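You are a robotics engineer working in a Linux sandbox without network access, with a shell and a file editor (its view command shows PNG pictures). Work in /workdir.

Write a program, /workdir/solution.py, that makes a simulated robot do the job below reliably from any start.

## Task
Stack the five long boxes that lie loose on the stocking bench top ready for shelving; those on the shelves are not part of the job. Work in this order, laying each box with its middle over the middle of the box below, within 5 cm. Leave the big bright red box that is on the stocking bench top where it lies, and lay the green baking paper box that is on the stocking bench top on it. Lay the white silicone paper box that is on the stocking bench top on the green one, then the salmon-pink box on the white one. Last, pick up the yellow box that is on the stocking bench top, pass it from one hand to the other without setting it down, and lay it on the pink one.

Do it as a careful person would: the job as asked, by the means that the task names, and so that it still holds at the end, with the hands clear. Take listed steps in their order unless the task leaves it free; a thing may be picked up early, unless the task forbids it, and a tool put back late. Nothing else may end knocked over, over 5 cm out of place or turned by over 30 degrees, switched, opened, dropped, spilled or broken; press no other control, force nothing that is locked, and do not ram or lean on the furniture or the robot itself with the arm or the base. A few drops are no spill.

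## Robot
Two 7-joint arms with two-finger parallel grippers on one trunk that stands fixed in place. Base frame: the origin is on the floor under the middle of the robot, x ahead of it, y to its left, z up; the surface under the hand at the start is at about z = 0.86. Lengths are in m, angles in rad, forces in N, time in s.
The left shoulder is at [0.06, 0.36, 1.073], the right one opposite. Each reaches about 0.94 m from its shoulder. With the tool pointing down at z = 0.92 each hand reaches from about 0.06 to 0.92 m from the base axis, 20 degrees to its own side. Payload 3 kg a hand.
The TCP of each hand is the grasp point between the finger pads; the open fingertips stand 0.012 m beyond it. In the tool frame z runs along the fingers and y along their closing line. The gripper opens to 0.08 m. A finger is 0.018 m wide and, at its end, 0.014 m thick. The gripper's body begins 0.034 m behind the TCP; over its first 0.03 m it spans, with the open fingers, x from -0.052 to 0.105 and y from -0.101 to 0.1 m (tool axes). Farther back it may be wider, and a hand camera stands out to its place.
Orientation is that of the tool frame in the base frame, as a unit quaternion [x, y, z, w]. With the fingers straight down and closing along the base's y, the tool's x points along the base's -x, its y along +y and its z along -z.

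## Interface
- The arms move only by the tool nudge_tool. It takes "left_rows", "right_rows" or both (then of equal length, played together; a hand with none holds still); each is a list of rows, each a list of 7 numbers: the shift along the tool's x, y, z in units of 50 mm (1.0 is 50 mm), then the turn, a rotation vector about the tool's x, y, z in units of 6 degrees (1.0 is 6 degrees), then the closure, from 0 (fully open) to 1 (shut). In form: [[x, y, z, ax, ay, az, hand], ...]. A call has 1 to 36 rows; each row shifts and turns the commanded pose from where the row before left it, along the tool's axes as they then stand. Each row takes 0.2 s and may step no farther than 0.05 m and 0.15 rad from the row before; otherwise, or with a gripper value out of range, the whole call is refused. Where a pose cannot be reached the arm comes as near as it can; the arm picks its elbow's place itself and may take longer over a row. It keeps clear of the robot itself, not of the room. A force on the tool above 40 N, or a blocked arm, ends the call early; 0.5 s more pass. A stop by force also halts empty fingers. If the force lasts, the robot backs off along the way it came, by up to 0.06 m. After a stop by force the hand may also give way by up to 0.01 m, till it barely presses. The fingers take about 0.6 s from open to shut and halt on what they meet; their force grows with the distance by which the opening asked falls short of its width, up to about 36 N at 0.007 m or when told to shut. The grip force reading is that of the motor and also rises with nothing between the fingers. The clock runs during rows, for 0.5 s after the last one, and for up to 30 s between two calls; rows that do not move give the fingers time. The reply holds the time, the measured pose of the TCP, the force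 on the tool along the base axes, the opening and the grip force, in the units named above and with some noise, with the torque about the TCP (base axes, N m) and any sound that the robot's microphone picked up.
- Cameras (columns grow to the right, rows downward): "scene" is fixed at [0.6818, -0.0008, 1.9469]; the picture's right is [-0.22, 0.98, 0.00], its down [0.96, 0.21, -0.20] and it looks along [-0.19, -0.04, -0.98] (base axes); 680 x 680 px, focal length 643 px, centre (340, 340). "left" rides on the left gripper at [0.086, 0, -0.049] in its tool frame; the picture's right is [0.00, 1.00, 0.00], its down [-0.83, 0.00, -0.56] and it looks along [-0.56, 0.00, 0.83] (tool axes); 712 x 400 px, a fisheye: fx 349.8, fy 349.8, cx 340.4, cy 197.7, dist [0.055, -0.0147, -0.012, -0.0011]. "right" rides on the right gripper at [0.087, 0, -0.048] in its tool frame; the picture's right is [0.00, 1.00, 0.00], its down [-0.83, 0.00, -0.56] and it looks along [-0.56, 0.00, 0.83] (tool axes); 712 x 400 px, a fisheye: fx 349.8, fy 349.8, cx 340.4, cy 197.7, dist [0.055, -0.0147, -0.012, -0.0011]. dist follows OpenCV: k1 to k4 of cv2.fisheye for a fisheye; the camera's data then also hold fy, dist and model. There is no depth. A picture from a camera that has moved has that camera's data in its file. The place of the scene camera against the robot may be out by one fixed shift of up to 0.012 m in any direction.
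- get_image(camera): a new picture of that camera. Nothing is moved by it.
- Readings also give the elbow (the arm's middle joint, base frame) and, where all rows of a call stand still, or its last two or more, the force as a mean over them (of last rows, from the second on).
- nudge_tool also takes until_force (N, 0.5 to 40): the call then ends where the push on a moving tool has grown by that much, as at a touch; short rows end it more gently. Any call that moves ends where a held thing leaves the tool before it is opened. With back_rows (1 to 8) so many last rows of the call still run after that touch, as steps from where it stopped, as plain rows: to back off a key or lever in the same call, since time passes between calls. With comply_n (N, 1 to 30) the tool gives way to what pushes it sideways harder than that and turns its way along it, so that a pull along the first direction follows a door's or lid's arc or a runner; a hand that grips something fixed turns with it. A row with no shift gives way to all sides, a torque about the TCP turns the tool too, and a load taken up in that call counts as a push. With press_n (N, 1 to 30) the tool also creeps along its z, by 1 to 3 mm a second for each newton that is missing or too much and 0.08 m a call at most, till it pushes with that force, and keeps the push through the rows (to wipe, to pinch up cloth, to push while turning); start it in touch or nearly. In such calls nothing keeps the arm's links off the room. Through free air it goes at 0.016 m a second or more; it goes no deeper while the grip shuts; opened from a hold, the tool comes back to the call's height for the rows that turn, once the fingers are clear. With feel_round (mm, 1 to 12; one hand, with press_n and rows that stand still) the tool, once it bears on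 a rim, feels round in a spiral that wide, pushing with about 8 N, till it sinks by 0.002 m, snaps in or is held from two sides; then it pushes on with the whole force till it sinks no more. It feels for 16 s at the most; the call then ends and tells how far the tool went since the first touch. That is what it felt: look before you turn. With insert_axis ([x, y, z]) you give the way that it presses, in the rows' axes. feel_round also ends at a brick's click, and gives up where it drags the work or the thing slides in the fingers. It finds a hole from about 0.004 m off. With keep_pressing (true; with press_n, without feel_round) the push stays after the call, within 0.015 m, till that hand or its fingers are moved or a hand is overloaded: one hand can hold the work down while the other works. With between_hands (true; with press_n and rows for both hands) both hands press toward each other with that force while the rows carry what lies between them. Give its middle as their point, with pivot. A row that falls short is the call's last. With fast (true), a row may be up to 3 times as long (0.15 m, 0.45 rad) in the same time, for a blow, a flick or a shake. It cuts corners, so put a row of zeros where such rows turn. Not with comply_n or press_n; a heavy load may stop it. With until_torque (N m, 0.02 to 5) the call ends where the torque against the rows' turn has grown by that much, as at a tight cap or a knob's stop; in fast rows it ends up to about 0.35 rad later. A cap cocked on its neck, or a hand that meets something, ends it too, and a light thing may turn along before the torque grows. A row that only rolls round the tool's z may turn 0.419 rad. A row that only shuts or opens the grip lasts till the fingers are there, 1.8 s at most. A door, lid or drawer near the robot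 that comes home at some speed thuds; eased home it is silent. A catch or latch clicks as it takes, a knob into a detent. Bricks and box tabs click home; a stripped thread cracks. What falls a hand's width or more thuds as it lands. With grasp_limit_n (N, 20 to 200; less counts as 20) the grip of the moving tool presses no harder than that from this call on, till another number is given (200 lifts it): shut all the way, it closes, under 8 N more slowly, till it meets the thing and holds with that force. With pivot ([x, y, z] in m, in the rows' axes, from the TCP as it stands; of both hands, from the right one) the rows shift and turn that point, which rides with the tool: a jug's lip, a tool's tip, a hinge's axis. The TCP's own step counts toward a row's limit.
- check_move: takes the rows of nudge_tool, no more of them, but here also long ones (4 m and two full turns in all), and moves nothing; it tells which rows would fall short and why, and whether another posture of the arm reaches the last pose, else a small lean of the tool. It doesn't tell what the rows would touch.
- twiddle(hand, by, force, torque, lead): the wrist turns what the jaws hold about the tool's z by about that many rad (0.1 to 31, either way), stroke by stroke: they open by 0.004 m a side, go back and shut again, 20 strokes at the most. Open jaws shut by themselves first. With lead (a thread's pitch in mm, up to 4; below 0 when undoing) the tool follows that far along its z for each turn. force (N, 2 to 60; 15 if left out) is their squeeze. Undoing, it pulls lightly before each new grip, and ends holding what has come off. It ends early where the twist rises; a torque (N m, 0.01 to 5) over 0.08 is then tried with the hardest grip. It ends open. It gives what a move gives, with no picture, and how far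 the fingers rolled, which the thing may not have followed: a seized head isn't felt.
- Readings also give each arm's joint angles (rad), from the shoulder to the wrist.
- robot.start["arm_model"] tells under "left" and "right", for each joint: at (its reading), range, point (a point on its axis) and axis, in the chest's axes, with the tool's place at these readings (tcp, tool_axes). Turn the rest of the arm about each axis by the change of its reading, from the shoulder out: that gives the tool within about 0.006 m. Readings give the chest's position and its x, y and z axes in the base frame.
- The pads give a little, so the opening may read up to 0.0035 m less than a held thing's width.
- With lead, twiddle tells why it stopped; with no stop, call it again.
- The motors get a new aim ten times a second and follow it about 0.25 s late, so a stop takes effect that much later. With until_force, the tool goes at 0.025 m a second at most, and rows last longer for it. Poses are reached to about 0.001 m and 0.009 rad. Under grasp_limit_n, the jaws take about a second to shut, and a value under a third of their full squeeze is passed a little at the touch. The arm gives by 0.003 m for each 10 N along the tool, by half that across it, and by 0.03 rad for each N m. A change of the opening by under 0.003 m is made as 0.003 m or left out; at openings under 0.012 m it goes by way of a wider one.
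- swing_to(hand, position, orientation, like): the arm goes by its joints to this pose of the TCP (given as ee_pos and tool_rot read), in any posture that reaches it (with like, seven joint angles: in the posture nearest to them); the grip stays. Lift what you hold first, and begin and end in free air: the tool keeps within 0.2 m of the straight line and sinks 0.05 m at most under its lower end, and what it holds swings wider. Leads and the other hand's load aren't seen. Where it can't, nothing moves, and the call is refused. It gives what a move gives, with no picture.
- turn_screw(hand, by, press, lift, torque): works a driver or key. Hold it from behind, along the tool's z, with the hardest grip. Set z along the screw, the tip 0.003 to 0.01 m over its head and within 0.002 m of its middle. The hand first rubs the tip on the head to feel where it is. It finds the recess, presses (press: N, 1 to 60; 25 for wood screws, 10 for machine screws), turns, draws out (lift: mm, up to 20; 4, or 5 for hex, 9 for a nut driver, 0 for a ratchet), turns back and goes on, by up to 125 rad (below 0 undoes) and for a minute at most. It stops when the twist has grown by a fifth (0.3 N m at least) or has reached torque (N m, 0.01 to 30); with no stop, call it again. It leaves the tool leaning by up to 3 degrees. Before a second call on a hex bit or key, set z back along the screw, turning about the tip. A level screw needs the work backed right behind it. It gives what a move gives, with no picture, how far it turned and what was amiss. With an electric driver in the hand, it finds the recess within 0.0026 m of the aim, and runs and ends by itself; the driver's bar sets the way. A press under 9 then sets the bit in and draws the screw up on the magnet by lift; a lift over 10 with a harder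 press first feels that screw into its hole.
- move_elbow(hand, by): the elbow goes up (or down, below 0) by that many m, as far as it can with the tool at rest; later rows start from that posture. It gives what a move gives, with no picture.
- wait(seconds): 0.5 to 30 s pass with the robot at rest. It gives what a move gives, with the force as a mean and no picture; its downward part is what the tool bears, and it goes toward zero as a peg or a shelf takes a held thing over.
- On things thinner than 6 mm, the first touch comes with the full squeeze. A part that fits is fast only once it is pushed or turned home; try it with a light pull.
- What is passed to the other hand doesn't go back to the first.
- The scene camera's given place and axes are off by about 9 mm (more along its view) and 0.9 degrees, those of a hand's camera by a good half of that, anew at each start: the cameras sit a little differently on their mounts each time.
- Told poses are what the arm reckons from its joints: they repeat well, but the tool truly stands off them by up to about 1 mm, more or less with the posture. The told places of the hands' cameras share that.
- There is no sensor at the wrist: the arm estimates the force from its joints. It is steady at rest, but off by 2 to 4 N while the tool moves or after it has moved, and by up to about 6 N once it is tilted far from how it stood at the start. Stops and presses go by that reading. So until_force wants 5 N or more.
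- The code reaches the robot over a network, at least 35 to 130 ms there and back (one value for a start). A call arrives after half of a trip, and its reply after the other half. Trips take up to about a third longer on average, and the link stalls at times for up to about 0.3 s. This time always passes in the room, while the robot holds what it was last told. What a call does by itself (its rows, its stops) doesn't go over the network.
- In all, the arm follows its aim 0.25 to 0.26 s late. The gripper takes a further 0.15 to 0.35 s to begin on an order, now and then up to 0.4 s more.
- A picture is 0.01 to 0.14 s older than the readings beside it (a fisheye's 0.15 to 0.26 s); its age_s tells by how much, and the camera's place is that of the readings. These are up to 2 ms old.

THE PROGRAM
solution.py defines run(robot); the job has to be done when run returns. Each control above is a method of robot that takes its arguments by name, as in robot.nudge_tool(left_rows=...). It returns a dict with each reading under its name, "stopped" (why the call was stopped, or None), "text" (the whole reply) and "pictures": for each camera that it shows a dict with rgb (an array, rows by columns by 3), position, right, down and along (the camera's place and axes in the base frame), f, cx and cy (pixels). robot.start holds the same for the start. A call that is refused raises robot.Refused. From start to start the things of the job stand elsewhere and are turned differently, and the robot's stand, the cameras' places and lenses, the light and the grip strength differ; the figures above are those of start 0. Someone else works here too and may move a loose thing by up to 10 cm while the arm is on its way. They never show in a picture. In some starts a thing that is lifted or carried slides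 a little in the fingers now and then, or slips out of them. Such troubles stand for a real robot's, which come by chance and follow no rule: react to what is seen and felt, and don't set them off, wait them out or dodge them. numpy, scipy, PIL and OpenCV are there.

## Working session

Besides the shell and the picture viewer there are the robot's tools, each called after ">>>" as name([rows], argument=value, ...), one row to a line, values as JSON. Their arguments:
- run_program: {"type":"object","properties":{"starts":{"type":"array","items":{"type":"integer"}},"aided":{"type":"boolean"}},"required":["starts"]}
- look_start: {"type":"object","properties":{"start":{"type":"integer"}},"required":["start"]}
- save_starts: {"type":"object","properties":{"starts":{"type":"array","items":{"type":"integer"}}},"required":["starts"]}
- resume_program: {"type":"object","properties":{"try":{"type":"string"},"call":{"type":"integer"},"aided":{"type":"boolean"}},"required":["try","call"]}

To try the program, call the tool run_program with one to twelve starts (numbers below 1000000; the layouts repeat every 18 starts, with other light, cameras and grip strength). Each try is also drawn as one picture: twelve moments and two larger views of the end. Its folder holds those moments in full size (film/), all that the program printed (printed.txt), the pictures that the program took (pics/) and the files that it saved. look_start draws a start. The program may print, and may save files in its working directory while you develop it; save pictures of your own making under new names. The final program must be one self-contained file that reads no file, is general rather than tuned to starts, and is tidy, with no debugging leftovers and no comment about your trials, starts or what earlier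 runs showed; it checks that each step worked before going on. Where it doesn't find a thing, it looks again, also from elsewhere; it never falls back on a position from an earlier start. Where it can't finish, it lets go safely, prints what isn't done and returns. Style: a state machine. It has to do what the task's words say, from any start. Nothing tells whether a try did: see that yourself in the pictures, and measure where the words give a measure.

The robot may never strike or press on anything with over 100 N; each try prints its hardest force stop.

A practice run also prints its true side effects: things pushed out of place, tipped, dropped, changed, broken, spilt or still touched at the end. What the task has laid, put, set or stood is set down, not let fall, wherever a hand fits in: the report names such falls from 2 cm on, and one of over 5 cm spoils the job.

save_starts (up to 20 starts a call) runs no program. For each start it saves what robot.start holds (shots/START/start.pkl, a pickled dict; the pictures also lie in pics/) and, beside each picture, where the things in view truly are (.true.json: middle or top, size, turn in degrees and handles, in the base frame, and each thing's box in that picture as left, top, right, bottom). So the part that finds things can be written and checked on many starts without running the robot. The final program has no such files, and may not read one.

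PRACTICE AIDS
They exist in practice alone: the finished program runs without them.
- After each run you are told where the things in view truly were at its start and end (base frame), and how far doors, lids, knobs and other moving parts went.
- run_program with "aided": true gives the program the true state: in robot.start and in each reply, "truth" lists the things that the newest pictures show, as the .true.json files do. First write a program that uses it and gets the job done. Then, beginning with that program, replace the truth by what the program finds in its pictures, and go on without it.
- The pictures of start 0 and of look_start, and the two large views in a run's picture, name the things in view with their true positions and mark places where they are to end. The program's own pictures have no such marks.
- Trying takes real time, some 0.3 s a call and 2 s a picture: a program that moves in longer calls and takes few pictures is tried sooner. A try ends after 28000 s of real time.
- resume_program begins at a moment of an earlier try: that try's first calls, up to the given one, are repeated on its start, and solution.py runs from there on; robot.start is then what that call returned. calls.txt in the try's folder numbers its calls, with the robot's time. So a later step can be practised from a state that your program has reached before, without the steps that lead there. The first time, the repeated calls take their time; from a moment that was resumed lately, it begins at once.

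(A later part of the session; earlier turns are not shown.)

```bash
cd /workdir; cat src/a_head.py src/b_vision.py
```

```text
"""Stack five long boxes on the stocking bench with a two-armed robot.

The boxes are found by fitting their known shapes to the pictures. A state machine moves one
box at a time, checks each step, and plans the next one from what it sees.
"""
from dataclasses import dataclass, replace
from enum import Enum, auto
from itertools import product

import cv2
import numpy as np
from scipy.spatial.transform import Rotation

BENCH_Z = 0.86
ORDER = ("red", "green", "white", "pink", "yellow")
SIZES = {  # length, and side of the square end
    "red": (0.370, 0.062),
    "green": (0.360, 0.058),
    "white": (0.345, 0.050),
    "pink": (0.320, 0.055),
    "yellow": (0.315, 0.050),
}
HANDS = {"right": -1, "left": 1}  # the sign of y on the hand's own side
UP = np.array([0.0, 0.0, 1.0])
DEG = np.pi / 180


# ---------------------------------------------------------------- geometry

def turn(vector):
    return Rotation.from_rotvec(vector).as_matrix()


def wrap(angle, period=2 * np.pi):
    return (angle + period / 2) % period - period / 2


def ramp(value, zero, one):
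    return np.clip((value - zero) / (one - zero), 0.0, 1.0)


def grid(*ranges):
    """All combinations of the given coordinates, one to a row."""
    return np.stack(np.meshgrid(*ranges, indexing="ij"), -1).reshape(-1, len(ranges))


@dataclass(frozen=True, eq=False)
class Frame:
    """A place and three axes. `a @ b` puts b, given in a's axes, where a is given."""
    centre: np.ndarray
    axes: np.ndarray

    @property
    def yaw(self):
        return np.arctan2(self.axes[1, 0], self.axes[0, 0])

    def world(self, points):
        return self.centre + points @ self.axes.T

    def local(self, points):
        return (points - self.centre) @ self.axes

    def __matmul__(self, other):
        return replace(other, centre=self.world(other.centre), axes=self.axes @ other.axes)

    def inverse(self):
        return Frame(-self.centre @ self.axes, self.axes.T)

    def moved(self, shift):
        return replace(self, centre=self.centre + shift)

    def shifted(self, step):
        """Moved by a shift and a rotation vector, both in its own axes."""
        return replace(self, centre=self.world(np.asarray(step[:3])), axes=self.axes @ turn(step[3:]))

    def near(self, other, distance, angle):
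        return (np.linalg.norm(self.centre - other.centre) < distance
                and Rotation.from_matrix(self.axes.T @ other.axes).magnitude() < angle)


@dataclass(frozen=True, eq=False)
class Box(Frame):
    """A box's middle and its axes: along it, across it and up."""
    name: str

    @classmethod
    def flat(cls, name, xy, yaw, foot=BENCH_Z):
        return cls(np.array([xy[0], xy[1], foot + SIZES[name][1] / 2]), turn(yaw * UP), name)

    @property
    def half(self):
        length, side = SIZES[self.name]
        return np.array([length, side, side]) / 2

    @property
    def slope(self):
        return np.arccos(min(1.0, self.axes[2, 2]))

    @property
    def top(self):
        return self.centre[2] + self.half[2]

    @property
    def foot(self):
        return self.centre[2] - self.half[2]

    def reversed(self):
        return self.shifted([0, 0, 0, 0, 0, np.pi])

    def corners(self):
        return self.world(grid([-1, 1], [-1, 1], [-1, 1]) * self.half)

    def underside(self):
        return self.world(grid(np.linspace(-1, 1, 13), [-1, 0, 1], [-1]) * self.half)

    def beside(self, points):
        """How far the points lie outside the box's outline, seen from above."""
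        flat = (points[..., :2] - self.centre[:2]) @ turn(self.yaw * UP)[:2, :2]
        over = np.abs(flat) - self.half[:2]
        return np.linalg.norm(np.maximum(over, 0), axis=-1) + np.minimum(over.max(-1), 0)

    def above(self, points):
        """How far the points lie over the top face."""
        along = np.clip(self.local(points)[..., 0], -self.half[0], self.half[0])
        return points[..., 2] - self.top - along * self.axes[2, 0]

    def hides(self, eye, points, margin):
        """Which of the points the box, grown by the margin, hides from the eye."""
        start = self.local(eye)
        rays = self.local(points) - start + 1e-9
        low, high = (-self.half - margin - start) / rays, (self.half + margin - start) / rays
        enter, leave = np.minimum(low, high).max(-1), np.maximum(low, high).min(-1)
        return (enter < leave) & (enter < 1) & (leave > 0)

    def carrying(self, name):
        """Where that box belongs on this one."""
        return Box.flat(name, self.centre, self.yaw, self.top)

    def bears(self, other):
        """Whether the other box rests on this one, in any way."""
        return other.centre[2] > self.centre[2] + 0.012 and self.beside(other.underside()).min() < -0.005

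    def bears_squarely(self, other):
        along, across, _ = self.local(other.centre)
        return (abs(other.foot - self.top) < 0.012 and other.slope < 4 * DEG and abs(along) < 0.03
                and abs(across) < 0.014 and abs(wrap(other.yaw - self.yaw, np.pi)) < 10 * DEG)


class Setback(Exception):
    """A step did not work out."""


# ---------------------------------------------------------------- seeing

# How far a box may be from its guess: along, across, up, roll, pitch, yaw. Zero holds it fixed.
LYING = np.array([0.02, 0.02, 0.0, 0.0, 0.0, 5 * DEG])
LEVEL = np.array([0.02, 0.02, 0.015, 0.0, 0.0, 5 * DEG])
ANYHOW = np.array([0.02, 0.02, 0.02, 0.0, 5 * DEG, 5 * DEG])
HELD = np.array([0.02, 0.005, 0.01, 0.0, 5 * DEG, 1.5 * DEG])
# How far a camera may be from its told place and axes.
SCENE_MOUNT = np.array([0.012, 0.012, 0.018, 0.9 * DEG, 0.9 * DEG, 0.9 * DEG])
HAND_MOUNT = np.array([0.004, 0.004, 0.006, 0.5 * DEG, 0.5 * DEG, 0.5 * DEG])
# The mix of red, green and blue in which a box's outline stands out.
EDGE_MIX = {"red": (1, -1, 0), "green": (-0.5, 1, -0.5), "white": (-0.3, 0, 1.3),
            "pink": (1, -1, 0), "yellow": (0.3, 0.7, -1)}


def sample(image, pixels):
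    """The image's values at pixel coordinates, which come in an array of any shape."""
    flat = pixels.reshape(-1, 2).astype(np.float32) - 0.5
    padded = np.zeros((-(-max(len(flat), 1) // 1000) * 1000, 2), np.float32)
    padded[:len(flat)] = flat
    values = cv2.remap(image, padded.reshape(-1, 1000, 2), None, cv2.INTER_LINEAR,
                       borderMode=cv2.BORDER_REPLICATE)
    values = values.reshape(-1, *image.shape[2:])[:len(flat)]
    return values.reshape(pixels.shape[:-1] + image.shape[2:])


class Camera:
    """What is learnt about a camera: its error of place and axes, and the bench's colour in it."""

    def __init__(self, name):
        self.slack = SCENE_MOUNT if name == "scene" else HAND_MOUNT
        self.error = np.zeros(6)
        self.bench = None


class View:
    """One picture, with the balls that stand for the robot's parts as they were at the time."""

    def __init__(self, camera, picture, balls):
        self.camera, self.lens, self.balls = camera, picture, balls
        self.told = Frame(np.asarray(picture["position"]),
                          np.column_stack([picture["right"], picture["down"], picture["along"]]))
        rgb = np.asarray(picture["rgb"], np.float32)
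        self.size = np.array(rgb.shape[1::-1])
        smooth = cv2.GaussianBlur(rgb, (0, 0), 1.2)
        self._learn_bench(smooth)
        self.rgb = cv2.GaussianBlur(rgb, (0, 0), 0.7) / camera.bench
        self.tone = np.log((smooth + 8) / (camera.bench + 8))

    def _learn_bench(self, image):
        """Take the commonest pale colour in the bench's plane as the bench's own."""
        points = grid(np.arange(0.45, 0.87, 0.012), np.arange(-0.55, 0.5, 0.012), [BENCH_Z])
        colours = sample(image, self.project(points[self.shows(points)]))
        pale = colours[(colours.min(1) > 0.65 * colours.max(1)) & (colours.max(1) > 90)]
        if len(pale) > 150 and len(pale) > 0.35 * len(colours):
            self.camera.bench = np.median(pale, 0)
        elif self.camera.bench is None:
            self.camera.bench = np.percentile(image.reshape(-1, 3), 70, axis=0)

    def frame(self):
        true = self.told.shifted(self.camera.error)
        return true.centre, true.axes

    def project(self, points):
        eye, axes = self.frame()
        rays = (points - eye) @ axes
        lens = self.lens
        if lens.get("model") == "fisheye":
            radius = np.hypot(rays[..., 0], rays[..., 1]) + 1e-12
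            angle = np.minimum(np.arctan2(radius, rays[..., 2]), 1.3)
            scale = angle * np.polyval([*lens["dist"][::-1], 1], angle ** 2) / radius
        else:
            scale = 1 / np.maximum(rays[..., 2], 1e-6)
        focal = [lens["f"], lens.get("fy", lens["f"])]
        return rays[..., :2] * scale[..., None] * focal + [lens["cx"], lens["cy"]]

    def shows(self, points, boxes=()):
        """Which of the points are in the picture, hidden neither by the robot nor by the boxes."""
        eye, axes = self.frame()
        pixels = self.project(points)
        far = np.linalg.norm(points - eye, axis=-1)
        rays = (points - eye) / far[..., None]
        seen = ((pixels > 3) & (pixels < self.size - 3)).all(-1) & (rays @ axes[:, 2] > 0.5)
        for *centre, radius in self.balls:
            depth = rays @ (centre - eye)
            off = np.sum((centre - eye) ** 2) - depth ** 2
            seen &= ~((off < radius ** 2) & (depth > 0) & (depth - radius < far))
        for box in boxes:
            seen &= ~box.hides(eye, points, 0.004)
        return seen

    def likeness(self, name, points):
        """How much the picture at the points looks like that box, or like the bench: 0 to 1."""
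        red, green, blue = np.moveaxis(sample(self.tone, self.project(points)), -1, 0)
        warm, lemon = red - green, green - blue
        hue, strength = np.arctan2(lemon, warm) / DEG, np.hypot(warm, lemon)
        if name == "red":
            return ramp(warm, 0.04, 0.14) * ramp(hue, 26, 16) * ramp(red, -0.45, -0.25)
        if name == "pink":
            return (ramp(warm, 0.03, 0.09) * ramp(warm, 0.85, 0.6) * ramp(red, -0.25, -0.05)
                    * ramp(warm / (strength + 1e-6), 0.15, 0.3))
        if name == "green":
            return ramp(-warm, 0.04, 0.12) * ramp(lemon, 0.0, 0.06)
        if name == "yellow":
            return ramp(lemon, 0.03, 0.12) * ramp(np.abs(hue - 80), 24, 17) * ramp(red, -0.45, -0.25)
        if name == "white":
            return ramp(blue, 0.0, 0.18) * ramp(blue - red, 0.01, 0.06) * ramp(strength, 0.25, 0.17)
        if name == "card":
            return ramp(strength, 0.18, 0.28) * ramp(np.abs(hue - 62), 16, 10) * ramp(red, -0.05, -0.15)
        if name == "glare":
            return ramp(green, 0.1, 0.2) * ramp(strength, 0.25, 0.17)
        return ramp(strength, 0.13, 0.08) * ramp(green, -0.5, -0.35) * ramp(blue - red, 0.07, 0.04)

    def colour_share(self, box, others=()):
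        """The share of the box's top face that shows its colour; None if too little can be judged."""
        face = box.world(grid(np.linspace(-0.95, 0.95, 30), np.linspace(-0.7, 0.7, 5), [1]) * box.half)
        seen = face[self.shows(face, others)]
        like = self.likeness(box.name, seen)
        judged = np.sum(like + (1 - like) * (1 - self.likeness("glare", seen)))
        return like.sum() / judged if judged > 0.2 * len(face) else None


def search(view, guess, radius, swing, others=(), count=1):
    """The best matches for a box at the guess's height, within a radius and a turn of the guess.

    Each comes with a score: the share of its top face that shows its colour, less what speaks
    against it. Glare and white print speak neither for nor against.
    """
    cell = 0.004 if radius < 0.3 else 0.005
    pad = int(0.24 / cell)
    steps = np.arange(-int(radius / cell) - pad, int(radius / cell) + pad + 1) * cell
    points = grid(guess.centre[0] + steps, guess.centre[1] + steps, [guess.top])
    seen = view.shows(points, others)
    like, unlike = np.zeros((2, len(points)), np.float32)
    like[seen] = view.likeness(guess.name, points[seen])
    unlike[seen] = (1 - like[seen]) * (1 - view.likeness("glare", points[seen]))
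    like, unlike = like.reshape(len(steps), -1), unlike.reshape(len(steps), -1)
    eye = view.frame()[0]

    def patch(corners):
        mask = np.zeros((2 * pad + 1, 2 * pad + 1), np.uint8)
        pixels = ((corners[:, :2] - guess.centre[:2]) / cell + pad)[:, ::-1]
        cv2.fillConvexPoly(mask, cv2.convexHull(np.int32(pixels * 16)), 1, shift=4)
        return mask

    def grown(mask, cells):
        return cv2.dilate(mask, np.ones((2 * cells + 1, 2 * cells + 1), np.uint8)).astype(np.float32)

    yaws = guess.yaw + np.linspace(-swing, swing, 2 * round(swing / (3 * DEG)) + 1)
    scores = []
    for yaw in yaws:
        corners = Box.flat(guess.name, guess.centre, yaw, guess.foot).corners()
        outline = patch(eye + (corners - eye) * ((eye[2] - guess.top) / (eye[2] - corners[:, 2:])))
        face, ring = grown(patch(corners), 0), grown(outline, 5) - grown(outline, 1)
        scores.append((cv2.matchTemplate(like, face - 2.0 * ring, cv2.TM_CCORR)
                       - cv2.matchTemplate(unlike, 0.6 * face, cv2.TM_CCORR)) / face.sum())
    scores = np.reshape(scores, (len(yaws), -1))
    best_yaws, scores = yaws[scores.argmax(0)], scores.max(0)
    places = guess.centre[:2] + grid(steps[pad:-pad], steps[pad:-pad])
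    scores -= 0.03 * np.linalg.norm(places - guess.centre[:2], axis=1) / radius
    matches = []
    for _ in range(count):
        best = scores.argmax()
        matches.append((Box.flat(guess.name, places[best], best_yaws[best], guess.foot), float(scores[best])))
        scores[matches[-1][0].beside(places) < 0.02] = -np.inf
    return matches


@dataclass
class Outline:
    """Points of a box's edges (in its own axes) and where one view shows them."""
    view: View
    name: str
    points: np.ndarray
    pixels: np.ndarray
    normals: np.ndarray  # outward, scaled so that a misfit of 1 is as large as the noise
    sought: np.ndarray  # all the points that were looked for

    def misfit(self, box):
        return np.sum((self.view.project(box.world(self.points)) - self.pixels) * self.normals, -1)


def edge_points(view, box, others):
    """Points on the box's visible outline: their pixels, outward normals, pixels per metre and noise.

    The white box's sides are as grey as the bench, so the rim of its top face stands in. A face
    that is seen at a grazing angle may not show its colour, so the outline lies anywhere on it.
    """
    half = box.half
    eye = box.local(view.frame()[0])
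    rows = []
    for (along, first, second), a, b in product(((0, 1, 2), (1, 0, 2), (2, 0, 1)), (-1, 1), (-1, 1)):
        heights = a * eye[first] - half[first], b * eye[second] - half[second]
        on_top = second == 2 and b == 1 and heights[1] > 0
        if not (on_top if box.name == "white" else (heights[0] > 0) != (heights[1] > 0)):
            continue
        across, sign, height = (first, a, heights[1]) if heights[1] > 0 else (second, b, heights[0])
        edge = np.zeros((int(half[along] / 0.0035), 3))
        edge[:, along] = np.linspace(-1, 1, len(edge)) * (half[along] - 0.007)
        edge[:, first], edge[:, second] = a * half[first], b * half[second]
        slant = height / np.linalg.norm(edge - eye, axis=1)
        grazing = (slant < 0.15) & (across == 2)
        edge[grazing, across] = 0.0
        rows += [[*point, *np.eye(3)[along], *(sign * np.eye(3)[across]), blur]
                 for point, blur in zip(edge, grazing * slant * half[across])]
    rows = np.reshape(rows, (-1, 10))
    points, tangents, outwards, blurs = np.hsplit(rows[view.shows(box.world(rows[:, :3]), others)], (3, 6, 9))
    pixels = view.project(box.world(points))
    tangent = view.project(box.world(points + 1e-4 * tangents)) - pixels
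    normals = tangent[:, ::-1] * [1, -1] / np.linalg.norm(tangent, axis=1, keepdims=True)
    outward = view.project(box.world(points + 1e-4 * outwards)) - pixels
    normals *= np.sign(np.sum(normals * outward, 1))[:, None]
    scale = view.lens["f"] / np.linalg.norm(points - eye, axis=1)
    return points, pixels, normals, scale, 0.6 + (0.0003 + 0.6 * blurs[:, 0]) * scale


def trace(view, box, reach, others=()):
    """Look for the box's outline in the view, up to `reach` metres from where it should be."""
    points, pixels, normals, scale, noise = edge_points(view, box, others)
    step = np.clip(reach * scale / 12, 0.25, 4.0)
    offsets = np.arange(-13, 14) * step[:, None]
    spread = np.maximum(step, 1.0)[:, None, None]
    image = view.rgb @ np.float32(EDGE_MIX[box.name])
    centres = pixels[:, None] + offsets[..., None] * normals[:, None]
    drop = np.zeros(offsets.shape)
    for sideways, depth in product((-1.5, 0, 1.5), (0.7, 1.7)):
        line = centres + sideways * (normals[:, ::-1] * [1, -1])[:, None]
        across = depth * spread * normals[:, None]
        drop += (sample(image, line - across) - sample(image, line + across)) / 6
    rows, peak = np.arange(len(points)), drop[:, 1:-1].argmax(1) + 1
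    before, at, after = drop[rows, peak - 1], drop[rows, peak], drop[rows, peak + 1]
    shift = offsets[rows, peak] + step * (after - before) / np.maximum(4 * at - 2 * before - 2 * after, 1e-6)
    found = (at > 0.05) & (at >= before) & (at >= after)
    pixels = pixels + shift[:, None] * normals
    normals = normals / noise[:, None]
    return Outline(view, box.name, points[found], pixels[found], normals[found], points)


def adjust(guesses, outlines, slack, cameras=(), start=None, tolerance=1.0):
    """The boxes that fit the outlines best; the given cameras' errors are fitted with them."""
    names = list(guesses)
    sigma = np.concatenate([slack] * len(names) + [camera.slack for camera in cameras])

    def unpack(x):
        parts = (x * sigma).reshape(-1, 6)
        for camera, error in zip(cameras, parts[len(names):]):
            camera.error = error
        return {name: guesses[name].shifted(part) for name, part in zip(names, parts)}

    def misfits(x):
        boxes = unpack(x)
        return np.concatenate([outline.misfit(boxes[outline.name]) for outline in outlines])

    x = np.zeros(len(sigma)) if start is None else start
    for widening in (16, 8, 4, 2, 1, 1) if start is None else (2, 1, 1):
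        misfit = misfits(x)
        slopes = np.zeros((len(misfit), len(x)))
        for i in np.flatnonzero(sigma):
            slopes[:, i] = (misfits(x + 1e-3 * np.eye(len(x))[i]) - misfit) / 1e-3
        weights = 0.3 / (1 + (misfit / (tolerance * widening)) ** 2) / tolerance ** 2
        x = x - np.linalg.solve(slopes.T * weights @ slopes + np.eye(len(x)), slopes.T * weights @ misfit + x)
    return unpack(x), x


@dataclass
class Fit:
    """A box fitted to pictures, and how well they bear it out."""
    box: Box
    outlines: list
    sides: int      # points of the long edges that were found where the box puts them
    ends: int       # the same for the edges of its ends
    support: float  # the share of such points among those looked for, the ends weighing more


def fit(guess, views, slack, others=(), reaches=(0.010, 0.005, 0.003)):
    """Fit a box to its outline in the views, starting from a guess."""
    box, x = guess, np.zeros(6)
    for reach in reaches:
        outlines = [trace(view, box, reach, others) for view in views]
        boxes, x = adjust({guess.name: guess}, outlines, slack, start=x, tolerance=reach / 0.003)
        box = boxes[guess.name]

    def tally(points):
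        on_end = np.abs(points[:, 0]) > box.half[0] - 1e-6
        return np.array([np.sum(~on_end), np.sum(on_end)])

    found, sought = np.zeros((2, 2), int)
    for outline in outlines:
        found += tally(outline.points[np.abs(outline.misfit(box)) < 2.2])
        sought += tally(outline.sought)
    return Fit(box, outlines, *found, found @ [1, 4] / max(1, sought @ [1, 4]))


def find(view, guess, radius, swing, slack, others=(), more_views=()):
    """Search a view for a box and fit it. Returns the fit and its merit, or None and 0."""
    best, best_merit = None, 0.0
    for match, score in search(view, guess, radius, swing, others, 3 if radius > 0.3 else 1):
        if score > 0.15:
            found = fit(match, [view, *more_views], slack, others)
            merit = score * found.support ** 2
            if found.support > 0.5 and found.sides > 30 and merit > best_merit:
                best, best_merit = found, merit
    return best, best_merit


def fit_held(guess, tcp, view):
    """How a held box has sunk and tipped in the fingers, from the picture of that hand's camera."""
    image = view.rgb @ np.float32(EDGE_MIX[guess.name])

    def slid(aside, sink, tip):
        hinge = Frame(tcp, guess.axes)
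        return hinge.shifted([0, aside, -sink, 0, tip, 0]) @ hinge.inverse() @ guess

    def merit(move):
        """The share of the outline that is borne out; of two that are alike, the smaller move wins."""
        _, pixels, normals, scale, _ = edge_points(view, slid(*move), ())
        across = 0.0015 * scale[:, None] * normals
        drop = sample(image, pixels - across) - sample(image, pixels + across)
        return np.clip(drop / 0.1, -0.4, 1).sum() / (len(drop) + 6) - 6 * abs(move[1]) - 0.5 * abs(move[2])

    moves = product((-0.0025, 0, 0.0025), np.arange(-0.006, 0.022, 0.003), np.arange(-14, 15, 2) * DEG)
    return fit(slid(*max(moves, key=merit)), [view], HELD, reaches=(0.002, 0.0015))


CARTON_TOP = BENCH_Z + 0.175  # the tips of an open carton's flaps
CARTON_OVERHANG = 0.05        # how far those stand out over its walls


class Bench:
    """A map of the bench top: where it is bare, and where other things than the boxes stand."""
    CELL = 0.005
    XS, YS = np.arange(0.15, 1.2, CELL), np.arange(-0.95, 0.9, CELL)

    def __init__(self, view, boxes):
        self.eye = view.frame()[0]
        points = grid(self.XS, self.YS, [BENCH_Z])
        seen = self._image(view.shows(points))
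        plain = view.likeness("bench", points) > 0.5
        pale = plain | (view.likeness("glare", points) > 0.5) | (view.likeness("white", points) > 0.5)
        boxed = self._image(np.any([box.hides(self.eye, points, 0.018) for box in boxes], axis=0))
        bare = self._opened(self._image(plain) & seen)
        top = self._extent(bare | boxed, seen)
        free = top & (1 - self._opened(1 - (bare | boxed)))
        clutter = self._opened(self._image(~pale) & seen & top & (1 - boxed))
        self.to_edge, self.to_taken, self.to_clutter = map(self._distances, (top, free, 1 - clutter))
        rim, foot = (self._cardboard(view, boxes, height, top) for height in (CARTON_TOP, BENCH_Z))
        self.carton = self._bounds(view, rim & (self._distances(1 - foot) < CARTON_OVERHANG))

    def _image(self, mask):
        return np.uint8(mask).reshape(len(self.XS), -1)

    @staticmethod
    def _opened(mask):
        return cv2.morphologyEx(mask, cv2.MORPH_OPEN, np.ones((3, 3), np.uint8))

    def _distances(self, mask):
        """How far each cell of the mask is from the nearest one outside it."""
        return np.minimum(cv2.distanceTransform(np.uint8(mask), cv2.DIST_L2, 5) * self.CELL, 1.0)

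    def _extent(self, bench, seen):
        """All that lies beyond the bench's near edge and its right end."""
        votes = np.where(seen, 2.0 * bench - 1, -0.2)[self.XS < 0.8][:, self.YS < 0.3]
        totals = votes[::-1, ::-1].cumsum(0).cumsum(1)[::-1, ::-1]
        near, right = np.unravel_index(totals.argmax(), totals.shape)
        top = np.zeros_like(seen)
        top[max(near, 1):, max(right, 1):] = 1
        return top

    def _cardboard(self, view, boxes, height, top):
        """The outline of the largest thing of brown card, as it shows in the plane at that height."""
        points = grid(self.XS, self.YS, [height])
        brown = (view.likeness("card", points) > 0.5) & view.shows(points)
        for box in boxes:
            brown &= ~box.hides(self.eye, self._on_bench(points), 0.008)
        brown = cv2.morphologyEx(self._opened(self._image(brown) & top), cv2.MORPH_CLOSE, np.ones((3, 3), np.uint8))
        filled = np.zeros_like(brown)
        contours = cv2.findContours(brown, cv2.RETR_EXTERNAL, cv2.CHAIN_APPROX_SIMPLE)[0]
        for contour in sorted(contours, key=cv2.contourArea)[-1:]:
            cv2.fillConvexPoly(filled, cv2.convexHull(contour), 1)
        return filled

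    def _bounds(self, view, carton):
        """The carton's near side and its two ends. An end that is out of view is taken to be far off."""
        rows, columns = np.nonzero(carton)
        if not len(rows):
            return self.XS[-1], 0.0, 0.0
        near, ends = self.XS[rows.min()], self.YS[[columns.min(), columns.max()]]
        past_ends = np.array([[near + 0.015, y, CARTON_TOP] for y in ends + [-0.025, 0.025]])
        return near, *(ends + ~view.shows(past_ends) * [-0.15, 0.35])

    def _on_bench(self, points):
        """Where the camera's rays through the points meet the bench."""
        return self.eye + (points - self.eye) * ((self.eye[2] - BENCH_Z) / (self.eye[2] - points[..., 2:]))

    def _read(self, distances, points):
        return sample(distances, (points[..., 1::-1] - [self.YS[0], self.XS[0]]) / self.CELL + 0.5)

    def inland(self, points):
        """How far the points are from the edge of the bench."""
        return self._read(self.to_edge, points)

    def room(self, points):
        """How far the bench is bare around the points, the five boxes apart."""
        return self._read(self.to_taken, points)

    def cluttered(self, points):
        """Which of the points may lie in one of the other things on the bench."""
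        return self._read(self.to_clutter, self._on_bench(points)) < 0.008

    def off_carton(self, points):
        """The least distance by which the points pass beside or over the open carton."""
        near, right, left = self.carton
        x, y, z = points.T
        return np.max([near - x, right - y, y - left, z - CARTON_TOP], axis=0).min()
```

```bash
cd /workdir; cat src/c_body.py src/d_plan.py
```

```text
# ---------------------------------------------------------------- the robot's body

FULL_OPENING = 0.08
GRIP_LIMIT = 20    # N; the cartons give way under a harder grip
ARM_LENGTH = 0.719   # from the shoulder to the wrist
WRIST_OFFSET = 0.088  # from the wrist to the tool's z axis
HAND_LENGTH = 0.207  # from there to the TCP
DOWN = np.diag([1.0, -1.0, -1.0])


def other_hand(hand):
    return "left" if hand == "right" else "right"


def shoulder(hand):
    return np.array([0.06, HANDS[hand] * 0.36, 1.073])


def upright_tool(position, yaw):
    return Frame(np.array(position, float), turn(yaw * UP) @ DOWN)


def parking(hand):
    """Out of the scene camera's way, with the hand's camera looking across the bench."""
    return upright_tool([0.37, HANDS[hand] * 0.58, 1.2], HANDS[hand] * 90 * DEG)


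def reach_left(hand, tool):
    """How much farther the arm could stretch."""
    x, y, z = tool.local(shoulder(hand))
    return ARM_LENGTH - np.hypot(np.hypot(x, y) - WRIST_OFFSET, z + HAND_LENGTH)


def within_reach(hand, tool, spare=0.008):
    """The pose, drawn level towards the shoulder as far as need be."""
    for _ in range(3):
        inward = (shoulder(hand) - tool.centre) * [1, 1, 0]
        tool = tool.moved(inward / np.linalg.norm(inward) * max(0.0, spare - reach_left(hand, tool)))
    return tool


def wrist_twist(hand, tool):
    """The tool's yaw at which the last joint is in the middle of its range, and the turn from it."""
    x, y, _ = tool.centre - shoulder(hand)
    middle = np.arctan2(y, x) + HANDS[hand] * 135 * DEG
    return middle, wrap(tool.yaw - middle)


def hand_points(hand, tool, opening):
    """Points on the undersides of the fingers, the gripper, its camera, the wrist and the forearm."""
    fingers = [[x, side * (opening / 2 + thickness), z] for x, side, (thickness, z) in
               product((-0.01, 0.01), (-1, 1), ((0, 0.012), (0.014, 0.012), (0.02, -0.012), (0.027, -0.03)))]
    body = grid([-0.03, 0.03], np.linspace(-0.102, 0.102, 9), [-0.034])
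    fittings = [[x, y, z] for (x, z), y in product(((-0.052, -0.047), (0.07, -0.04), (0.105, -0.04)), (-0.016, 0.016))]
    back = (shoulder(hand) - tool.centre) * [1, 1, 0]
    back /= np.linalg.norm(back)
    arm = grid(np.arange(0.04, 0.35, 0.05), [-0.08, -0.04, 0, 0.04, 0.08, 0.12])
    arm = (tool.world(np.array([0, 0, -HAND_LENGTH])) + arm[:, :1] * back
           + arm[:, 1:] * HANDS[hand] * np.cross(UP, back) + (0.15 * arm[:, :1] - 0.085) * UP)
    return np.vstack([tool.world(np.vstack([fingers, body, fittings])), arm])


def clearance(points, boxes):
    """The least distance by which the points pass beside or over the boxes."""
    return min((np.maximum(box.beside(points), box.above(points)).min() for box in boxes), default=1.0)


def joint_frames(model, readings, hand):
    """A point on each joint's axis, and the axis, in the base frame."""
    axes, origin = np.array(readings["chest axes"]).T, np.array(readings["chest position"])
    frames = []
    for angle, rest, point, axis in zip(readings[f"{hand}_joint angles"], model["at"], model["point"], model["axis"]):
        frames.append((origin + axes @ point, axes @ axis))
        axes = axes @ turn((angle - rest) * np.array(axis))
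        origin = frames[-1][0] - axes @ point
    return frames


def pose_numbers(hand, tool):
    """Place, yaw and lean. The yaw is unwrapped so that no straight blend passes the joint's stop."""
    yaw = sum(wrist_twist(hand, tool))
    lean = Rotation.from_matrix(upright_tool(tool.centre, yaw).axes.T @ tool.axes).as_rotvec()
    return np.r_[tool.centre, yaw, lean]


def numbers_pose(numbers):
    return upright_tool(numbers[:3], numbers[3]).shifted([0, 0, 0, *numbers[4:]])


class Arms:
    """The robot's controls, by poses instead of rows."""

    def __init__(self, robot):
        self.robot = robot
        self.readings = robot.start
        self.models = robot.start["arm_model"]
        self.cameras = {name: Camera(name) for name in ("scene", *HANDS)}
        self.aims = {hand: self.tool(hand) for hand in HANDS}
        self.closure = dict.fromkeys(HANDS, 0.0)

    def tool(self, hand):
        return Frame(np.array(self.readings[f"{hand}_ee_pos"]),
                     Rotation.from_quat(self.readings[f"{hand}_tool_rot"]).as_matrix())

    def opening(self, hand):
        return self.readings[f"{hand}_gripper_width"]

    def holds(self, hand, name):
        return (self.readings[f"{hand}_grasp_force"] > 6
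                and abs(self.opening(hand) - SIZES[name][1] + 0.001) < 0.007)

    def look(self, camera):
        return self.view(camera, self.robot.get_image(camera=camera))

    def view(self, camera, reply):
        return View(self.cameras[camera], reply["pictures"][camera], self._balls(camera))

    def _balls(self, camera):
        """Balls (x, y, z, radius) that cover the parts of the robot that the camera may see."""
        balls = []

        def limb(start, end, radius):
            count = int(np.linalg.norm(end - start) / (0.6 * radius)) + 2
            balls.extend([*centre, radius] for centre in np.linspace(start, end, count))

        for hand, side in HANDS.items():
            tool, finger = self.tool(hand), self.opening(hand) / 2 + 0.008
            parts = [([0, y * finger, 0.003], [0, y * (finger + 0.01), -0.035], 0.016) for y in (-1, 1)]
            if hand != camera:
                parts += [([0, -0.08, -0.065], [0, 0.08, -0.065], 0.045),
                          ([-0.035, 0, -0.05], [0.095, 0, -0.055], 0.028),
                          ([0, 0, -0.11], [0, 0, -0.26], 0.062),
                          ([0, 0, -0.13], [0, side * 0.06, -0.13], 0.05)]
                frames = joint_frames(self.models[hand], self.readings, hand)
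                elbow, (wrist, hinge) = frames[3][0], frames[5]
                bulge = -side * 0.075 * hinge
                limb(shoulder(hand), elbow, 0.10)
                limb(elbow, (elbow + wrist) / 2, 0.09)
                limb((elbow + wrist + bulge) / 2, wrist + bulge, 0.075)
                limb(wrist + bulge, wrist, 0.07)
                limb(wrist, tool.world(np.array([0, 0, -HAND_LENGTH])), 0.07)
            for start, end, radius in parts:
                limb(*tool.world(np.array([start, end])), radius)
        return np.array(balls)

    def _nudge(self, hand, rows, **options):
        try:
            self.readings = self.robot.nudge_tool(**{f"{hand}_rows": rows}, grasp_limit_n=GRIP_LIMIT, **options)
        except self.robot.Refused as refusal:
            raise Setback(f"the {hand} arm refused a move: {refusal}") from refusal
        return self.readings["stopped"]

    def set_opening(self, hand, opening):
        self.closure[hand] = 1 - opening / FULL_OPENING
        for _ in range(3):
            self._nudge(hand, [[0.0] * 6 + [self.closure[hand]]] * 2)
            if abs(self.opening(hand) - opening) < 0.004 or (not opening and self.readings[f"{hand}_grasp_force"] > 10):
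                break

    def follow(self, hand, poses, step=0.045, **options):
        """Move through the poses, starting and ending gently. Returns why it stopped, or None."""
        pose = self.aims[hand]
        numbers = np.array([pose_numbers(hand, each) for each in (pose, *poses)])
        legs = np.diff(numbers, axis=0)
        turning = np.abs(legs[:, 3]) + np.linalg.norm(legs[:, 4:], axis=1)
        spans = np.maximum(np.linalg.norm(legs[:, :3], axis=1) / step, turning / (3 * step)) + 1e-6
        marks = np.r_[0, np.cumsum(spans)]
        count = int(marks[-1]) + 3
        paces = np.minimum(np.minimum(np.arange(1, count + 1), np.arange(count, 0, -1)), 3)
        rows = []
        for mark in np.cumsum(paces) / paces.sum() * marks[-1]:
            after = numbers_pose(np.array([np.interp(mark, marks, column) for column in numbers.T]))
            change = pose.inverse() @ after
            rotation = Rotation.from_matrix(change.axes).as_rotvec()
            rows.append([*map(float, np.r_[change.centre / 0.05, rotation / (6 * DEG)]), self.closure[hand]])
            pose = after
        rows.append([0.0] * 6 + [self.closure[hand]])
        for first in range(0, len(rows), 36):
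            stopped = self._nudge(hand, rows[first:first + 36], **options)
            if stopped:
                break
        on_aim = not stopped and self.tool(hand).near(pose, 0.004, 2 * DEG)
        self.aims[hand] = pose if on_aim else self.tool(hand)
        return stopped

    def move(self, hand, poses, step=0.045):
        """Move through the poses in free air."""
        stopped = self.follow(hand, poses, step)
        if not stopped and not self.tool(hand).near(poses[-1], 0.005, 2 * DEG):
            stopped = self.follow(hand, poses[-1:], step)
        if stopped or not self.tool(hand).near(poses[-1], 0.012, 4 * DEG):
            raise Setback(f"the {hand} hand did not get there: {stopped or 'it fell short'}")

    def ease_to(self, hand, pose):
        """Move slowly to the pose, stopping at a touch. Returns whether the hand got there."""
        for _ in range(2):
            if not self.follow(hand, [pose], 0.005, until_force=9):
                break
        return self.tool(hand).near(pose, 0.005, 3 * DEG)

    def touch_down(self, hand, pose):
        """Sink till the hand or its load bears on something. Returns whether that was near the pose."""
        for _ in range(3):
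            touched = self.follow(hand, [pose.moved(-0.012 * UP)], 0.003, until_force=6)
            height = self.tool(hand).centre[2] - pose.centre[2]
            if not touched or height < 0.005:
                break
        return bool(touched) and height < 0.02


# ---------------------------------------------------------------- planning

PASS_TILT = 14 * DEG    # both wrists lean outward, so that the fingers can be close together
PASS_DEPTH = 0.018
GIVER_OFFSET = 0.047    # from the middle of the box; much more, and it tips in the fingers
TAKER_OFFSET = 0.041
PASS_FOOT = BENCH_Z + 0.07
CARRY_FOOT = BENCH_Z + 0.045
CLUTTER_TOP = BENCH_Z + 0.10
LAY_HEIGHT = 0.04       # of a box over its goal, as it comes in from the side
SIGHT_HEIGHT = 0.15     # of the TCP over its place on a box, for a look at that box
AWKWARD = 4.5           # the cost from which a grip is better avoided


@dataclass(frozen=True)
class Grip:
    """How a hand takes a box from above, with its fingers on the long sides."""
    way: int            # whether the hand's camera lies along the box's axis (1) or against it (-1)
    offset: float       # of the fingers from the box's middle, towards the camera
    depth: float        # of the TCP under the box's top
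    opening: float      # of the fingers before they shut
    tilt: float = 0.0   # of the wrist towards the camera
    lean: float = 0.0   # of the wrist across the box; the box follows as the fingers shut

    def tool(self, box):
        axes = turn([self.lean, 0, 0]) @ np.diag([self.way, -self.way, -1]) @ turn([0, -self.tilt, 0])
        return box @ Frame(np.array([self.way * self.offset, 0, box.half[2] - self.depth]), axes)

    def shut(self):
        return replace(self, lean=0.0)

    @property
    def cost(self):
        return (30 * abs(self.offset) + 100 * (0.023 - self.depth) + 60 * (FULL_OPENING - self.opening)
                + 5 * abs(self.tilt) + 14 * abs(self.lean))


@dataclass(frozen=True)
class Press:
    """How a hand sets its fingertips on a box's top, one behind the other, to draw it over the bench."""
    way: int            # on which side of the box the hand's camera lies
    offset: float       # of the fingers from the box's middle
    tilt: float         # of the wrist towards the camera
    opening: float = FULL_OPENING

    def tool(self, box):
        axes = turn(self.way * 90 * DEG * UP) @ DOWN @ turn([0, -self.tilt, 0])
        fingertip = np.array([0.009, 0, 0.012])
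        return box @ Frame(np.array([self.offset, 0, box.half[2]]) - axes @ fingertip, axes)

    @property
    def cost(self):
        return 20 * abs(self.offset) + 2 * self.tilt


def grips(name, giving=False):
    """The ways to take a box, the most secure first."""
    openings = (FULL_OPENING, SIZES[name][1] + 0.012)
    leans = np.array([0, -5, 5, -11, 11]) * DEG
    if giving:
        ways = product((1, -1), [GIVER_OFFSET], [PASS_DEPTH], openings, [PASS_TILT], leans[:3])
    else:
        offsets = (0, -0.02, 0.02, -0.038, 0.038)
        ways = [*product((1, -1), offsets, (0.023, 0.019, 0.015), openings, [0], leans),
                *product((1, -1), offsets, [0.018], openings, (-8 * DEG, 8 * DEG), [0])]
    return sorted((Grip(*way) for way in ways), key=lambda grip: grip.cost)


def taker_grip(giver_grip):
    return Grip(-giver_grip.way, TAKER_OFFSET, PASS_DEPTH, FULL_OPENING, PASS_TILT)


@dataclass
class Errand:
    """One box to be taken somewhere."""
    name: str
    hand: str
    grip: object  # a Grip, or a Press
    goal: Box
    cost: float
    stacking: bool = False
    meeting: Box = None  # where it is passed to the other hand, if it is


def cheapest(errands):
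    return min((errand for errand in errands if errand.cost < np.inf), key=lambda errand: errand.cost, default=None)


def stack_of(boxes):
    """The boxes that lie as they should, from the bottom up."""
    stack = [boxes["red"]]
    for name in ORDER[1:]:
        if name not in boxes or not stack[-1].bears_squarely(boxes[name]):
            break
        stack.append(boxes[name])
    return stack


def stages(boxes, name):
    """How the other boxes lie now, and after each one is stacked, till it is this box's turn."""
    future, stack = dict(boxes), stack_of(boxes)
    layouts = [apart_from(future, name)]
    for index in range(len(stack), ORDER.index(name)):
        future[ORDER[index]] = future[ORDER[index - 1]].carrying(ORDER[index])
        layouts.append(apart_from(future, name))
    return layouts


def apart_from(boxes, *names):
    return [box for name, box in boxes.items() if name not in names]


def overhead(hand, tool, boxes, back=0.0):
    """An upright pose well above the tool's and clear of the boxes, for a look from close by."""
    pose = upright_tool(tool.centre + SIGHT_HEIGHT * UP, tool.yaw).shifted([back, 0, 0, 0, 0, 0])
    while clearance(hand_points(hand, within_reach(hand, pose), FULL_OPENING), boxes) < 0.025:
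        pose = pose.moved(0.02 * UP)
    return within_reach(hand, pose)


def swept_parts(hand, tool, held):
    """Points of the hand, and of the box in it if there is one."""
    return [hand_points(hand, tool, FULL_OPENING)] + ([(tool @ held).underside()] if held else [])


class Planner:
    """Chooses the next errand, and the ways that the hands go."""

    def __init__(self, bench):
        self.bench = bench
        self.failed = []   # poses of the tool that did not work out
        self.taker = None  # the hand to which the last box has been passed

    def pose_cost(self, hand, tool, opening, obstacles, gap_needed=0.005):
        spare = min(reach_left(hand, tool), reach_left(hand, tool.moved(0.03 * UP)))
        if spare < 0.008 or abs(wrist_twist(hand, tool)[1]) > 140 * DEG:
            return np.inf
        points = hand_points(hand, tool, opening)
        gap = min(clearance(points, obstacles), self.bench.off_carton(points) + 0.003) - gap_needed
        if gap < 0:
            return np.inf
        low = points[points[:, 2] < CLUTTER_TOP]
        return (2 * ramp(gap, 0.012, 0) + ramp(spare, 0.035, 0.008) + 0.15 * self.bench.cluttered(low).sum()
                + 0.3 * abs(wrap(tool.yaw - HANDS[hand] * 90 * DEG))
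                + 2 * sum(tool.near(failed, 0.012, 4 * DEG) for failed in self.failed))

    def take_cost(self, box, obstacles, hands=HANDS, limit=np.inf):
        """The cost of the best grip on the box; infinite if there is none under the limit."""
        best = limit
        for grip, hand in product(grips(box.name), hands):
            if grip.cost >= best:
                break
            best = min(best, grip.cost + self.pose_cost(hand, grip.tool(box), grip.opening, obstacles))
        return best if best < limit and not any(box.bears(other) for other in obstacles) else np.inf

    def best_end(self, hand, grip, start, goal, obstacles):
        """Which way round the hand lays the box at the goal, and at what cost."""
        yaw = pose_numbers(hand, grip.tool(start))[3]
        options = []
        for end in (goal, goal.reversed()):
            tool = grip.shut().tool(end)
            swing = abs(pose_numbers(hand, tool)[3] - yaw)
            options.append((self.pose_cost(hand, tool, grip.opening, obstacles) + 0.4 * swing, end))
        return min(options, key=lambda option: option[0])

    def carry(self, box, goal, obstacles, hands):
        """The best errand that takes the box to the goal in one hand, or None."""
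        best, best_cost = None, np.inf
        for hand in hands:
            if min(reach_left(hand, upright_tool(end.centre, 0)) for end in (box, goal)) < -0.08:
                continue
            for grip in grips(box.name):
                if grip.cost >= best_cost:
                    break
                cost = grip.cost + self.pose_cost(hand, grip.tool(box), grip.opening, obstacles)
                if cost < best_cost:
                    end_cost, end = self.best_end(hand, grip, box, goal, obstacles)
                    if cost + end_cost < best_cost:
                        best_cost = cost + end_cost
                        best = Errand(box.name, hand, grip, end, best_cost)
        return best

    def meeting_place(self, box, goal, obstacles):
        """A place low over the bare bench where both hands can hold the box, lying along y."""
        grip = Grip(1, GIVER_OFFSET, PASS_DEPTH, FULL_OPENING, PASS_TILT)
        options = []
        for xy in grid(np.arange(0.38, 0.68, 0.03), np.arange(-0.2, 0.36, 0.04)):
            place = Box.flat(box.name, xy, 90 * DEG, PASS_FOOT)
            cost = (np.linalg.norm(xy - box.centre[:2]) + np.linalg.norm(xy - goal.centre[:2]) + abs(xy[1])
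                    + 2 * ramp(self.bench.inland(place.centre), 0.12, 0.02)
                    + ramp(self.bench.room(place.underside()).min(), 0.03, 0)
                    + 2 * ramp(min(other.beside(place.underside()).min() for other in obstacles), 0.10, 0))
            options.append((cost, place))
        for _, place in sorted(options, key=lambda option: option[0]):
            right = taker_grip(grip).tool(place)
            tools = (("left", grip.tool(place)), ("right", right), ("right", right.moved([0, -0.08, 0.1])))
            if clearance(place.underside(), obstacles) > 0.03 and all(
                    self.pose_cost(hand, tool, FULL_OPENING, obstacles, 0.025) < np.inf for hand, tool in tools):
                return place
        return None

    def hand_over(self, box, goal, obstacles):
        """The best errand that takes the box to the goal through both hands, or None."""
        place = self.meeting_place(box, goal, obstacles)
        errands = []
        for hand, grip in product(HANDS, grips(box.name, giving=True) if place else ()):
            meeting = place if grip.way == HANDS[hand] else place.reversed()
            cost = grip.cost + self.pose_cost(hand, grip.tool(box), grip.opening, obstacles)
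            swing = pose_numbers(hand, grip.tool(box))[3] - pose_numbers(hand, grip.tool(meeting))[3]
            end_cost, end = self.best_end(other_hand(hand), taker_grip(grip), meeting, goal, obstacles)
            errands.append(Errand(box.name, hand, grip, end, cost + 0.4 * abs(swing) + end_cost, meeting=meeting))
        return cheapest(errands)

    def stacking(self, box, goal, obstacles):
        """The best errand that lays the box on the stack, or None. A passed box stays with its taker."""
        if box.name != ORDER[-1]:
            errand = self.carry(box, goal, obstacles, HANDS)
        elif self.taker and self.take_cost(box, obstacles, [self.taker]) < np.inf:
            errand = self.carry(box, goal, obstacles, [self.taker])
        else:
            errand = self.hand_over(box, goal, obstacles)
        return errand and replace(errand, stacking=True)

    def free_spots(self, box, obstacles, stack):
        """Places on the bare bench for the box, clear of the stack at its full height; the best first."""
        tower = Box.flat("red", stack.centre, stack.yaw, BENCH_Z + 0.25)
        places = grid(np.arange(0.36, 0.88, 0.02), np.arange(-0.7, 0.5, 0.02), [BENCH_Z])
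        spots = []
        for yaw in np.arange(0, 180, 15) * DEG:
            shape = Box.flat(box.name, (0, 0), yaw)
            feet = places[:, None] + shape.underside() * [1, 1, 0]
            jaws = places[:, None] + grid([-0.03, 0.03], np.linspace(-0.1, 0.1, 5), [0]) @ shape.axes.T
            room = self.bench.room(feet).min(1)
            gap = np.min([other.beside(feet).min(1) for other in obstacles], axis=0)
            head_room = tower.beside(jaws).min(1)
            costs = (np.linalg.norm(places[:, :2] - box.centre[:2], axis=1)
                     + 0.5 * np.linalg.norm(places[:, :2] - stack.centre[:2], axis=1)
                     + 0.15 * abs(wrap(yaw - box.yaw, np.pi)) + 0.1 * abs(wrap(yaw - stack.yaw, np.pi))
                     + 0.15 * (ramp(room, 0.05, 0.015) + ramp(gap, 0.08, 0.035) + ramp(head_room, 0.05, 0.015)
                               + ramp(self.bench.inland(places), 0.12, 0.04)))
            good = (room > 0.015) & (gap > 0.035) & (head_room > 0.015)
            spots += [(cost, place, yaw) for cost, place in zip(costs[good], places[good])]
        spots.sort(key=lambda spot: spot[0])
        return (Box.flat(box.name, place, yaw) for _, place, yaw in spots)

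    def set_aside(self, box, boxes):
        """An errand that lays the box where it is in no one's way and can be stacked from, or None."""
        obstacles = apart_from(boxes, box.name)
        pile = [boxes["red"]]
        for name in ORDER[1:ORDER.index(box.name) + 1]:
            pile.append(pile[-1].carrying(name))
        goal = pile.pop()
        movers = [hand for hand in HANDS if self.take_cost(box, obstacles, [hand]) < np.inf]
        pickers = [hand for hand in HANDS if self.take_cost(goal, pile, [hand]) < np.inf]
        if box.name == ORDER[-1] and self.taker in movers:
            movers = pickers = [self.taker]
        elif box.name == ORDER[-1]:
            pickers = [other_hand(hand) for hand in pickers]
        for spot in self.free_spots(box, obstacles, boxes["red"]) if movers and pickers else ():
            if max(self.take_cost(spot, obstacles, movers, 1.0), self.take_cost(spot, obstacles + pile, pickers, 1.0)) < 1:
                errand = self.carry(box, spot, obstacles, movers)
                if errand:
                    return errand
        return None

    def pull_clear(self, box, boxes):
        """An errand that draws a box which lies too close to another to where it can be taken, or None."""
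        obstacles = apart_from(boxes, box.name)
        if box.foot > BENCH_Z + 0.008 or box.slope > 3 * DEG or any(box.bears(other) for other in obstacles):
            return None
        presses = [Press(*way) for way in product((1, -1), (0, -0.05, 0.05), np.array([0, 15, 28]) * DEG)]
        starts = [(press.cost + self.pose_cost(hand, press.tool(box), press.opening, obstacles), hand, press)
                  for hand, press in product(HANDS, presses)]
        starts = sorted((start for start in starts if start[0] < np.inf), key=lambda start: start[0])[:8]

        def gaps(place):
            return np.array([other.beside(place.underside()).min() for other in obstacles])

        errands, least_gaps = [], np.minimum(gaps(box) - 0.002, 0.01)
        least_room = min(self.bench.room(box.underside()).min() - 0.001, 0.008)
        for heading in np.arange(0, 360, 30) * DEG:
            movers = starts
            for distance in np.arange(0.02, 0.21, 0.02):
                goal = box.shifted([distance * np.cos(heading), distance * np.sin(heading), 0, 0, 0, 0])
                movers = [(cost, hand, press) for cost, hand, press in movers
                          if self.pose_cost(hand, press.tool(goal), press.opening, obstacles) < np.inf]
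                if (not movers or (gaps(goal) < least_gaps).any() or self.bench.inland(goal.centre) < 0.045
                        or self.bench.room(goal.underside()).min() < least_room):
                    break
                cost, hand, press = movers[0]
                errands.append(Errand(box.name, hand, press, goal,
                                      cost + 15 * distance + self.take_cost(goal, obstacles, limit=3.0)))
        return cheapest(errands)

    def free_up(self, box, boxes):
        """An errand after which the box is easier to take, or None."""
        if self.take_cost(box, apart_from(boxes, box.name)) < AWKWARD + 1:
            return self.set_aside(box, boxes) or self.pull_clear(box, boxes)
        return self.pull_clear(box, boxes) or self.set_aside(box, boxes)

    def next_errand(self, boxes):
        """The next box onto the stack; or first, whatever has to be moved for that. None if stuck."""
        stack = stack_of(boxes)
        box = boxes[ORDER[len(stack)]]
        obstacles = apart_from(boxes, box.name)
        loose = [other for other in obstacles if other not in stack]
        on_top = [other for other in loose if any(below.bears(other) for below in (box, *stack))]
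        if on_top:
            return self.set_aside(max(on_top, key=lambda other: other.top), boxes)
        for other in loose:
            costs = [self.take_cost(other, layout) for layout in stages(boxes, other.name)]
            if costs[-1] >= max(AWKWARD, costs[0] + 1) and costs[0] <= min(costs):
                errand = self.free_up(other, boxes)
                if errand:
                    return errand
        errand = self.take_cost(box, obstacles) > AWKWARD + 1 and self.pull_clear(box, boxes)
        errand = errand or self.stacking(box, stack[-1].carrying(box.name), obstacles) or self.free_up(box, boxes)
        if errand:
            return errand
        for other in loose:
            if self.take_cost(box, apart_from(boxes, box.name, other.name)) < np.inf:
                return self.free_up(other, boxes)
        return self.set_aside(stack[-1], boxes) if len(stack) > 1 else None

    def route(self, hand, start, goal, obstacles, held=None):
        """Poses from start to goal: straight as seen from above, or bent to keep off the carton."""
        ends = np.array([pose_numbers(hand, start), pose_numbers(hand, goal)])
        length = np.linalg.norm(ends[1, :2] - ends[0, :2]) + 0.2 * abs(ends[1, 3] - ends[0, 3])
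        marks = np.linspace(0, length, int(length / 0.012) + 2)
        options = []
        for bend in (0.0, 0.06, 0.12, 0.18):
            numbers = np.linspace(*ends, len(marks))
            numbers[:, 0] -= np.minimum(bend, np.minimum(marks, length - marks))
            poses = self.lifted(hand, numbers, marks, obstacles, held)
            gaps = [self.bench.off_carton(part) for pose in poses for part in swept_parts(hand, pose, held)]
            options.append((np.sum(ramp(np.array(gaps), 0.035, -0.035) ** 2) + bend, poses))
            if min(gaps) > 0.035:
                break
        return min(options, key=lambda option: option[0])[1] + [goal]

    def lifted(self, hand, numbers, marks, obstacles, held):
        """The poses along a way, as high as it takes. A held box goes no higher than that."""
        if held is not None:
            numbers[:, 2] = BENCH_Z
        gap = 0.03 if held is not None else 0.04
        for _ in range(2):
            needed = []
            for pose in (within_reach(hand, numbers_pose(row)) for row in numbers):
                points = np.vstack(swept_parts(hand, pose, held))
                lifts = [0.0, CARRY_FOOT - points[:, 2].min(), *(CLUTTER_TOP - points[self.bench.cluttered(points), 2])]
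                for box in obstacles:
                    lifts.extend(LAY_HEIGHT - box.above(points[box.beside(points) < gap]))
                needed.append(pose.centre[2] + max(lifts))
            numbers[:, 2] = np.max(needed - 3 * np.abs(marks[:, None] - marks), axis=1)
        return [within_reach(hand, numbers_pose(row)) for row in numbers]

    def side_step(self, hand, held, start, goal, obstacles):
        """A pose beside the stack, in which the scene camera sees both the stack and the held box."""
        options = []
        for side in (-0.16, -0.13, 0.13, 0.16):
            place = goal.shifted([0, side, 0, 0, 0, 0]).moved(LAY_HEIGHT * UP)
            tool = place @ held.inverse()
            beneath = [box for box in obstacles if box.foot < BENCH_Z + 0.03]
            cost = (np.linalg.norm(place.centre[:2] - start.centre[:2]) - 2 * abs(side)
                    + 0.5 * (goal.local(start.centre)[1] * side < -0.008)
                    + 0.6 * ramp(self.bench.inland(place.centre), 0.06, 0.0)
                    + 0.3 * ramp(min(box.beside(place.underside()).min() for box in beneath), 0.02, 0)
                    + 0.6 * self.bench.cluttered(place.underside()).any()
                    + 3 * ramp(self.bench.off_carton(np.vstack(swept_parts(hand, tool, held))), 0.05, 0.01)
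                    + 5 * max(0.0, 0.02 - reach_left(hand, tool)))
            options.append((cost, within_reach(hand, tool, 0.015)))
        return min(options, key=lambda option: option[0])[1]
```

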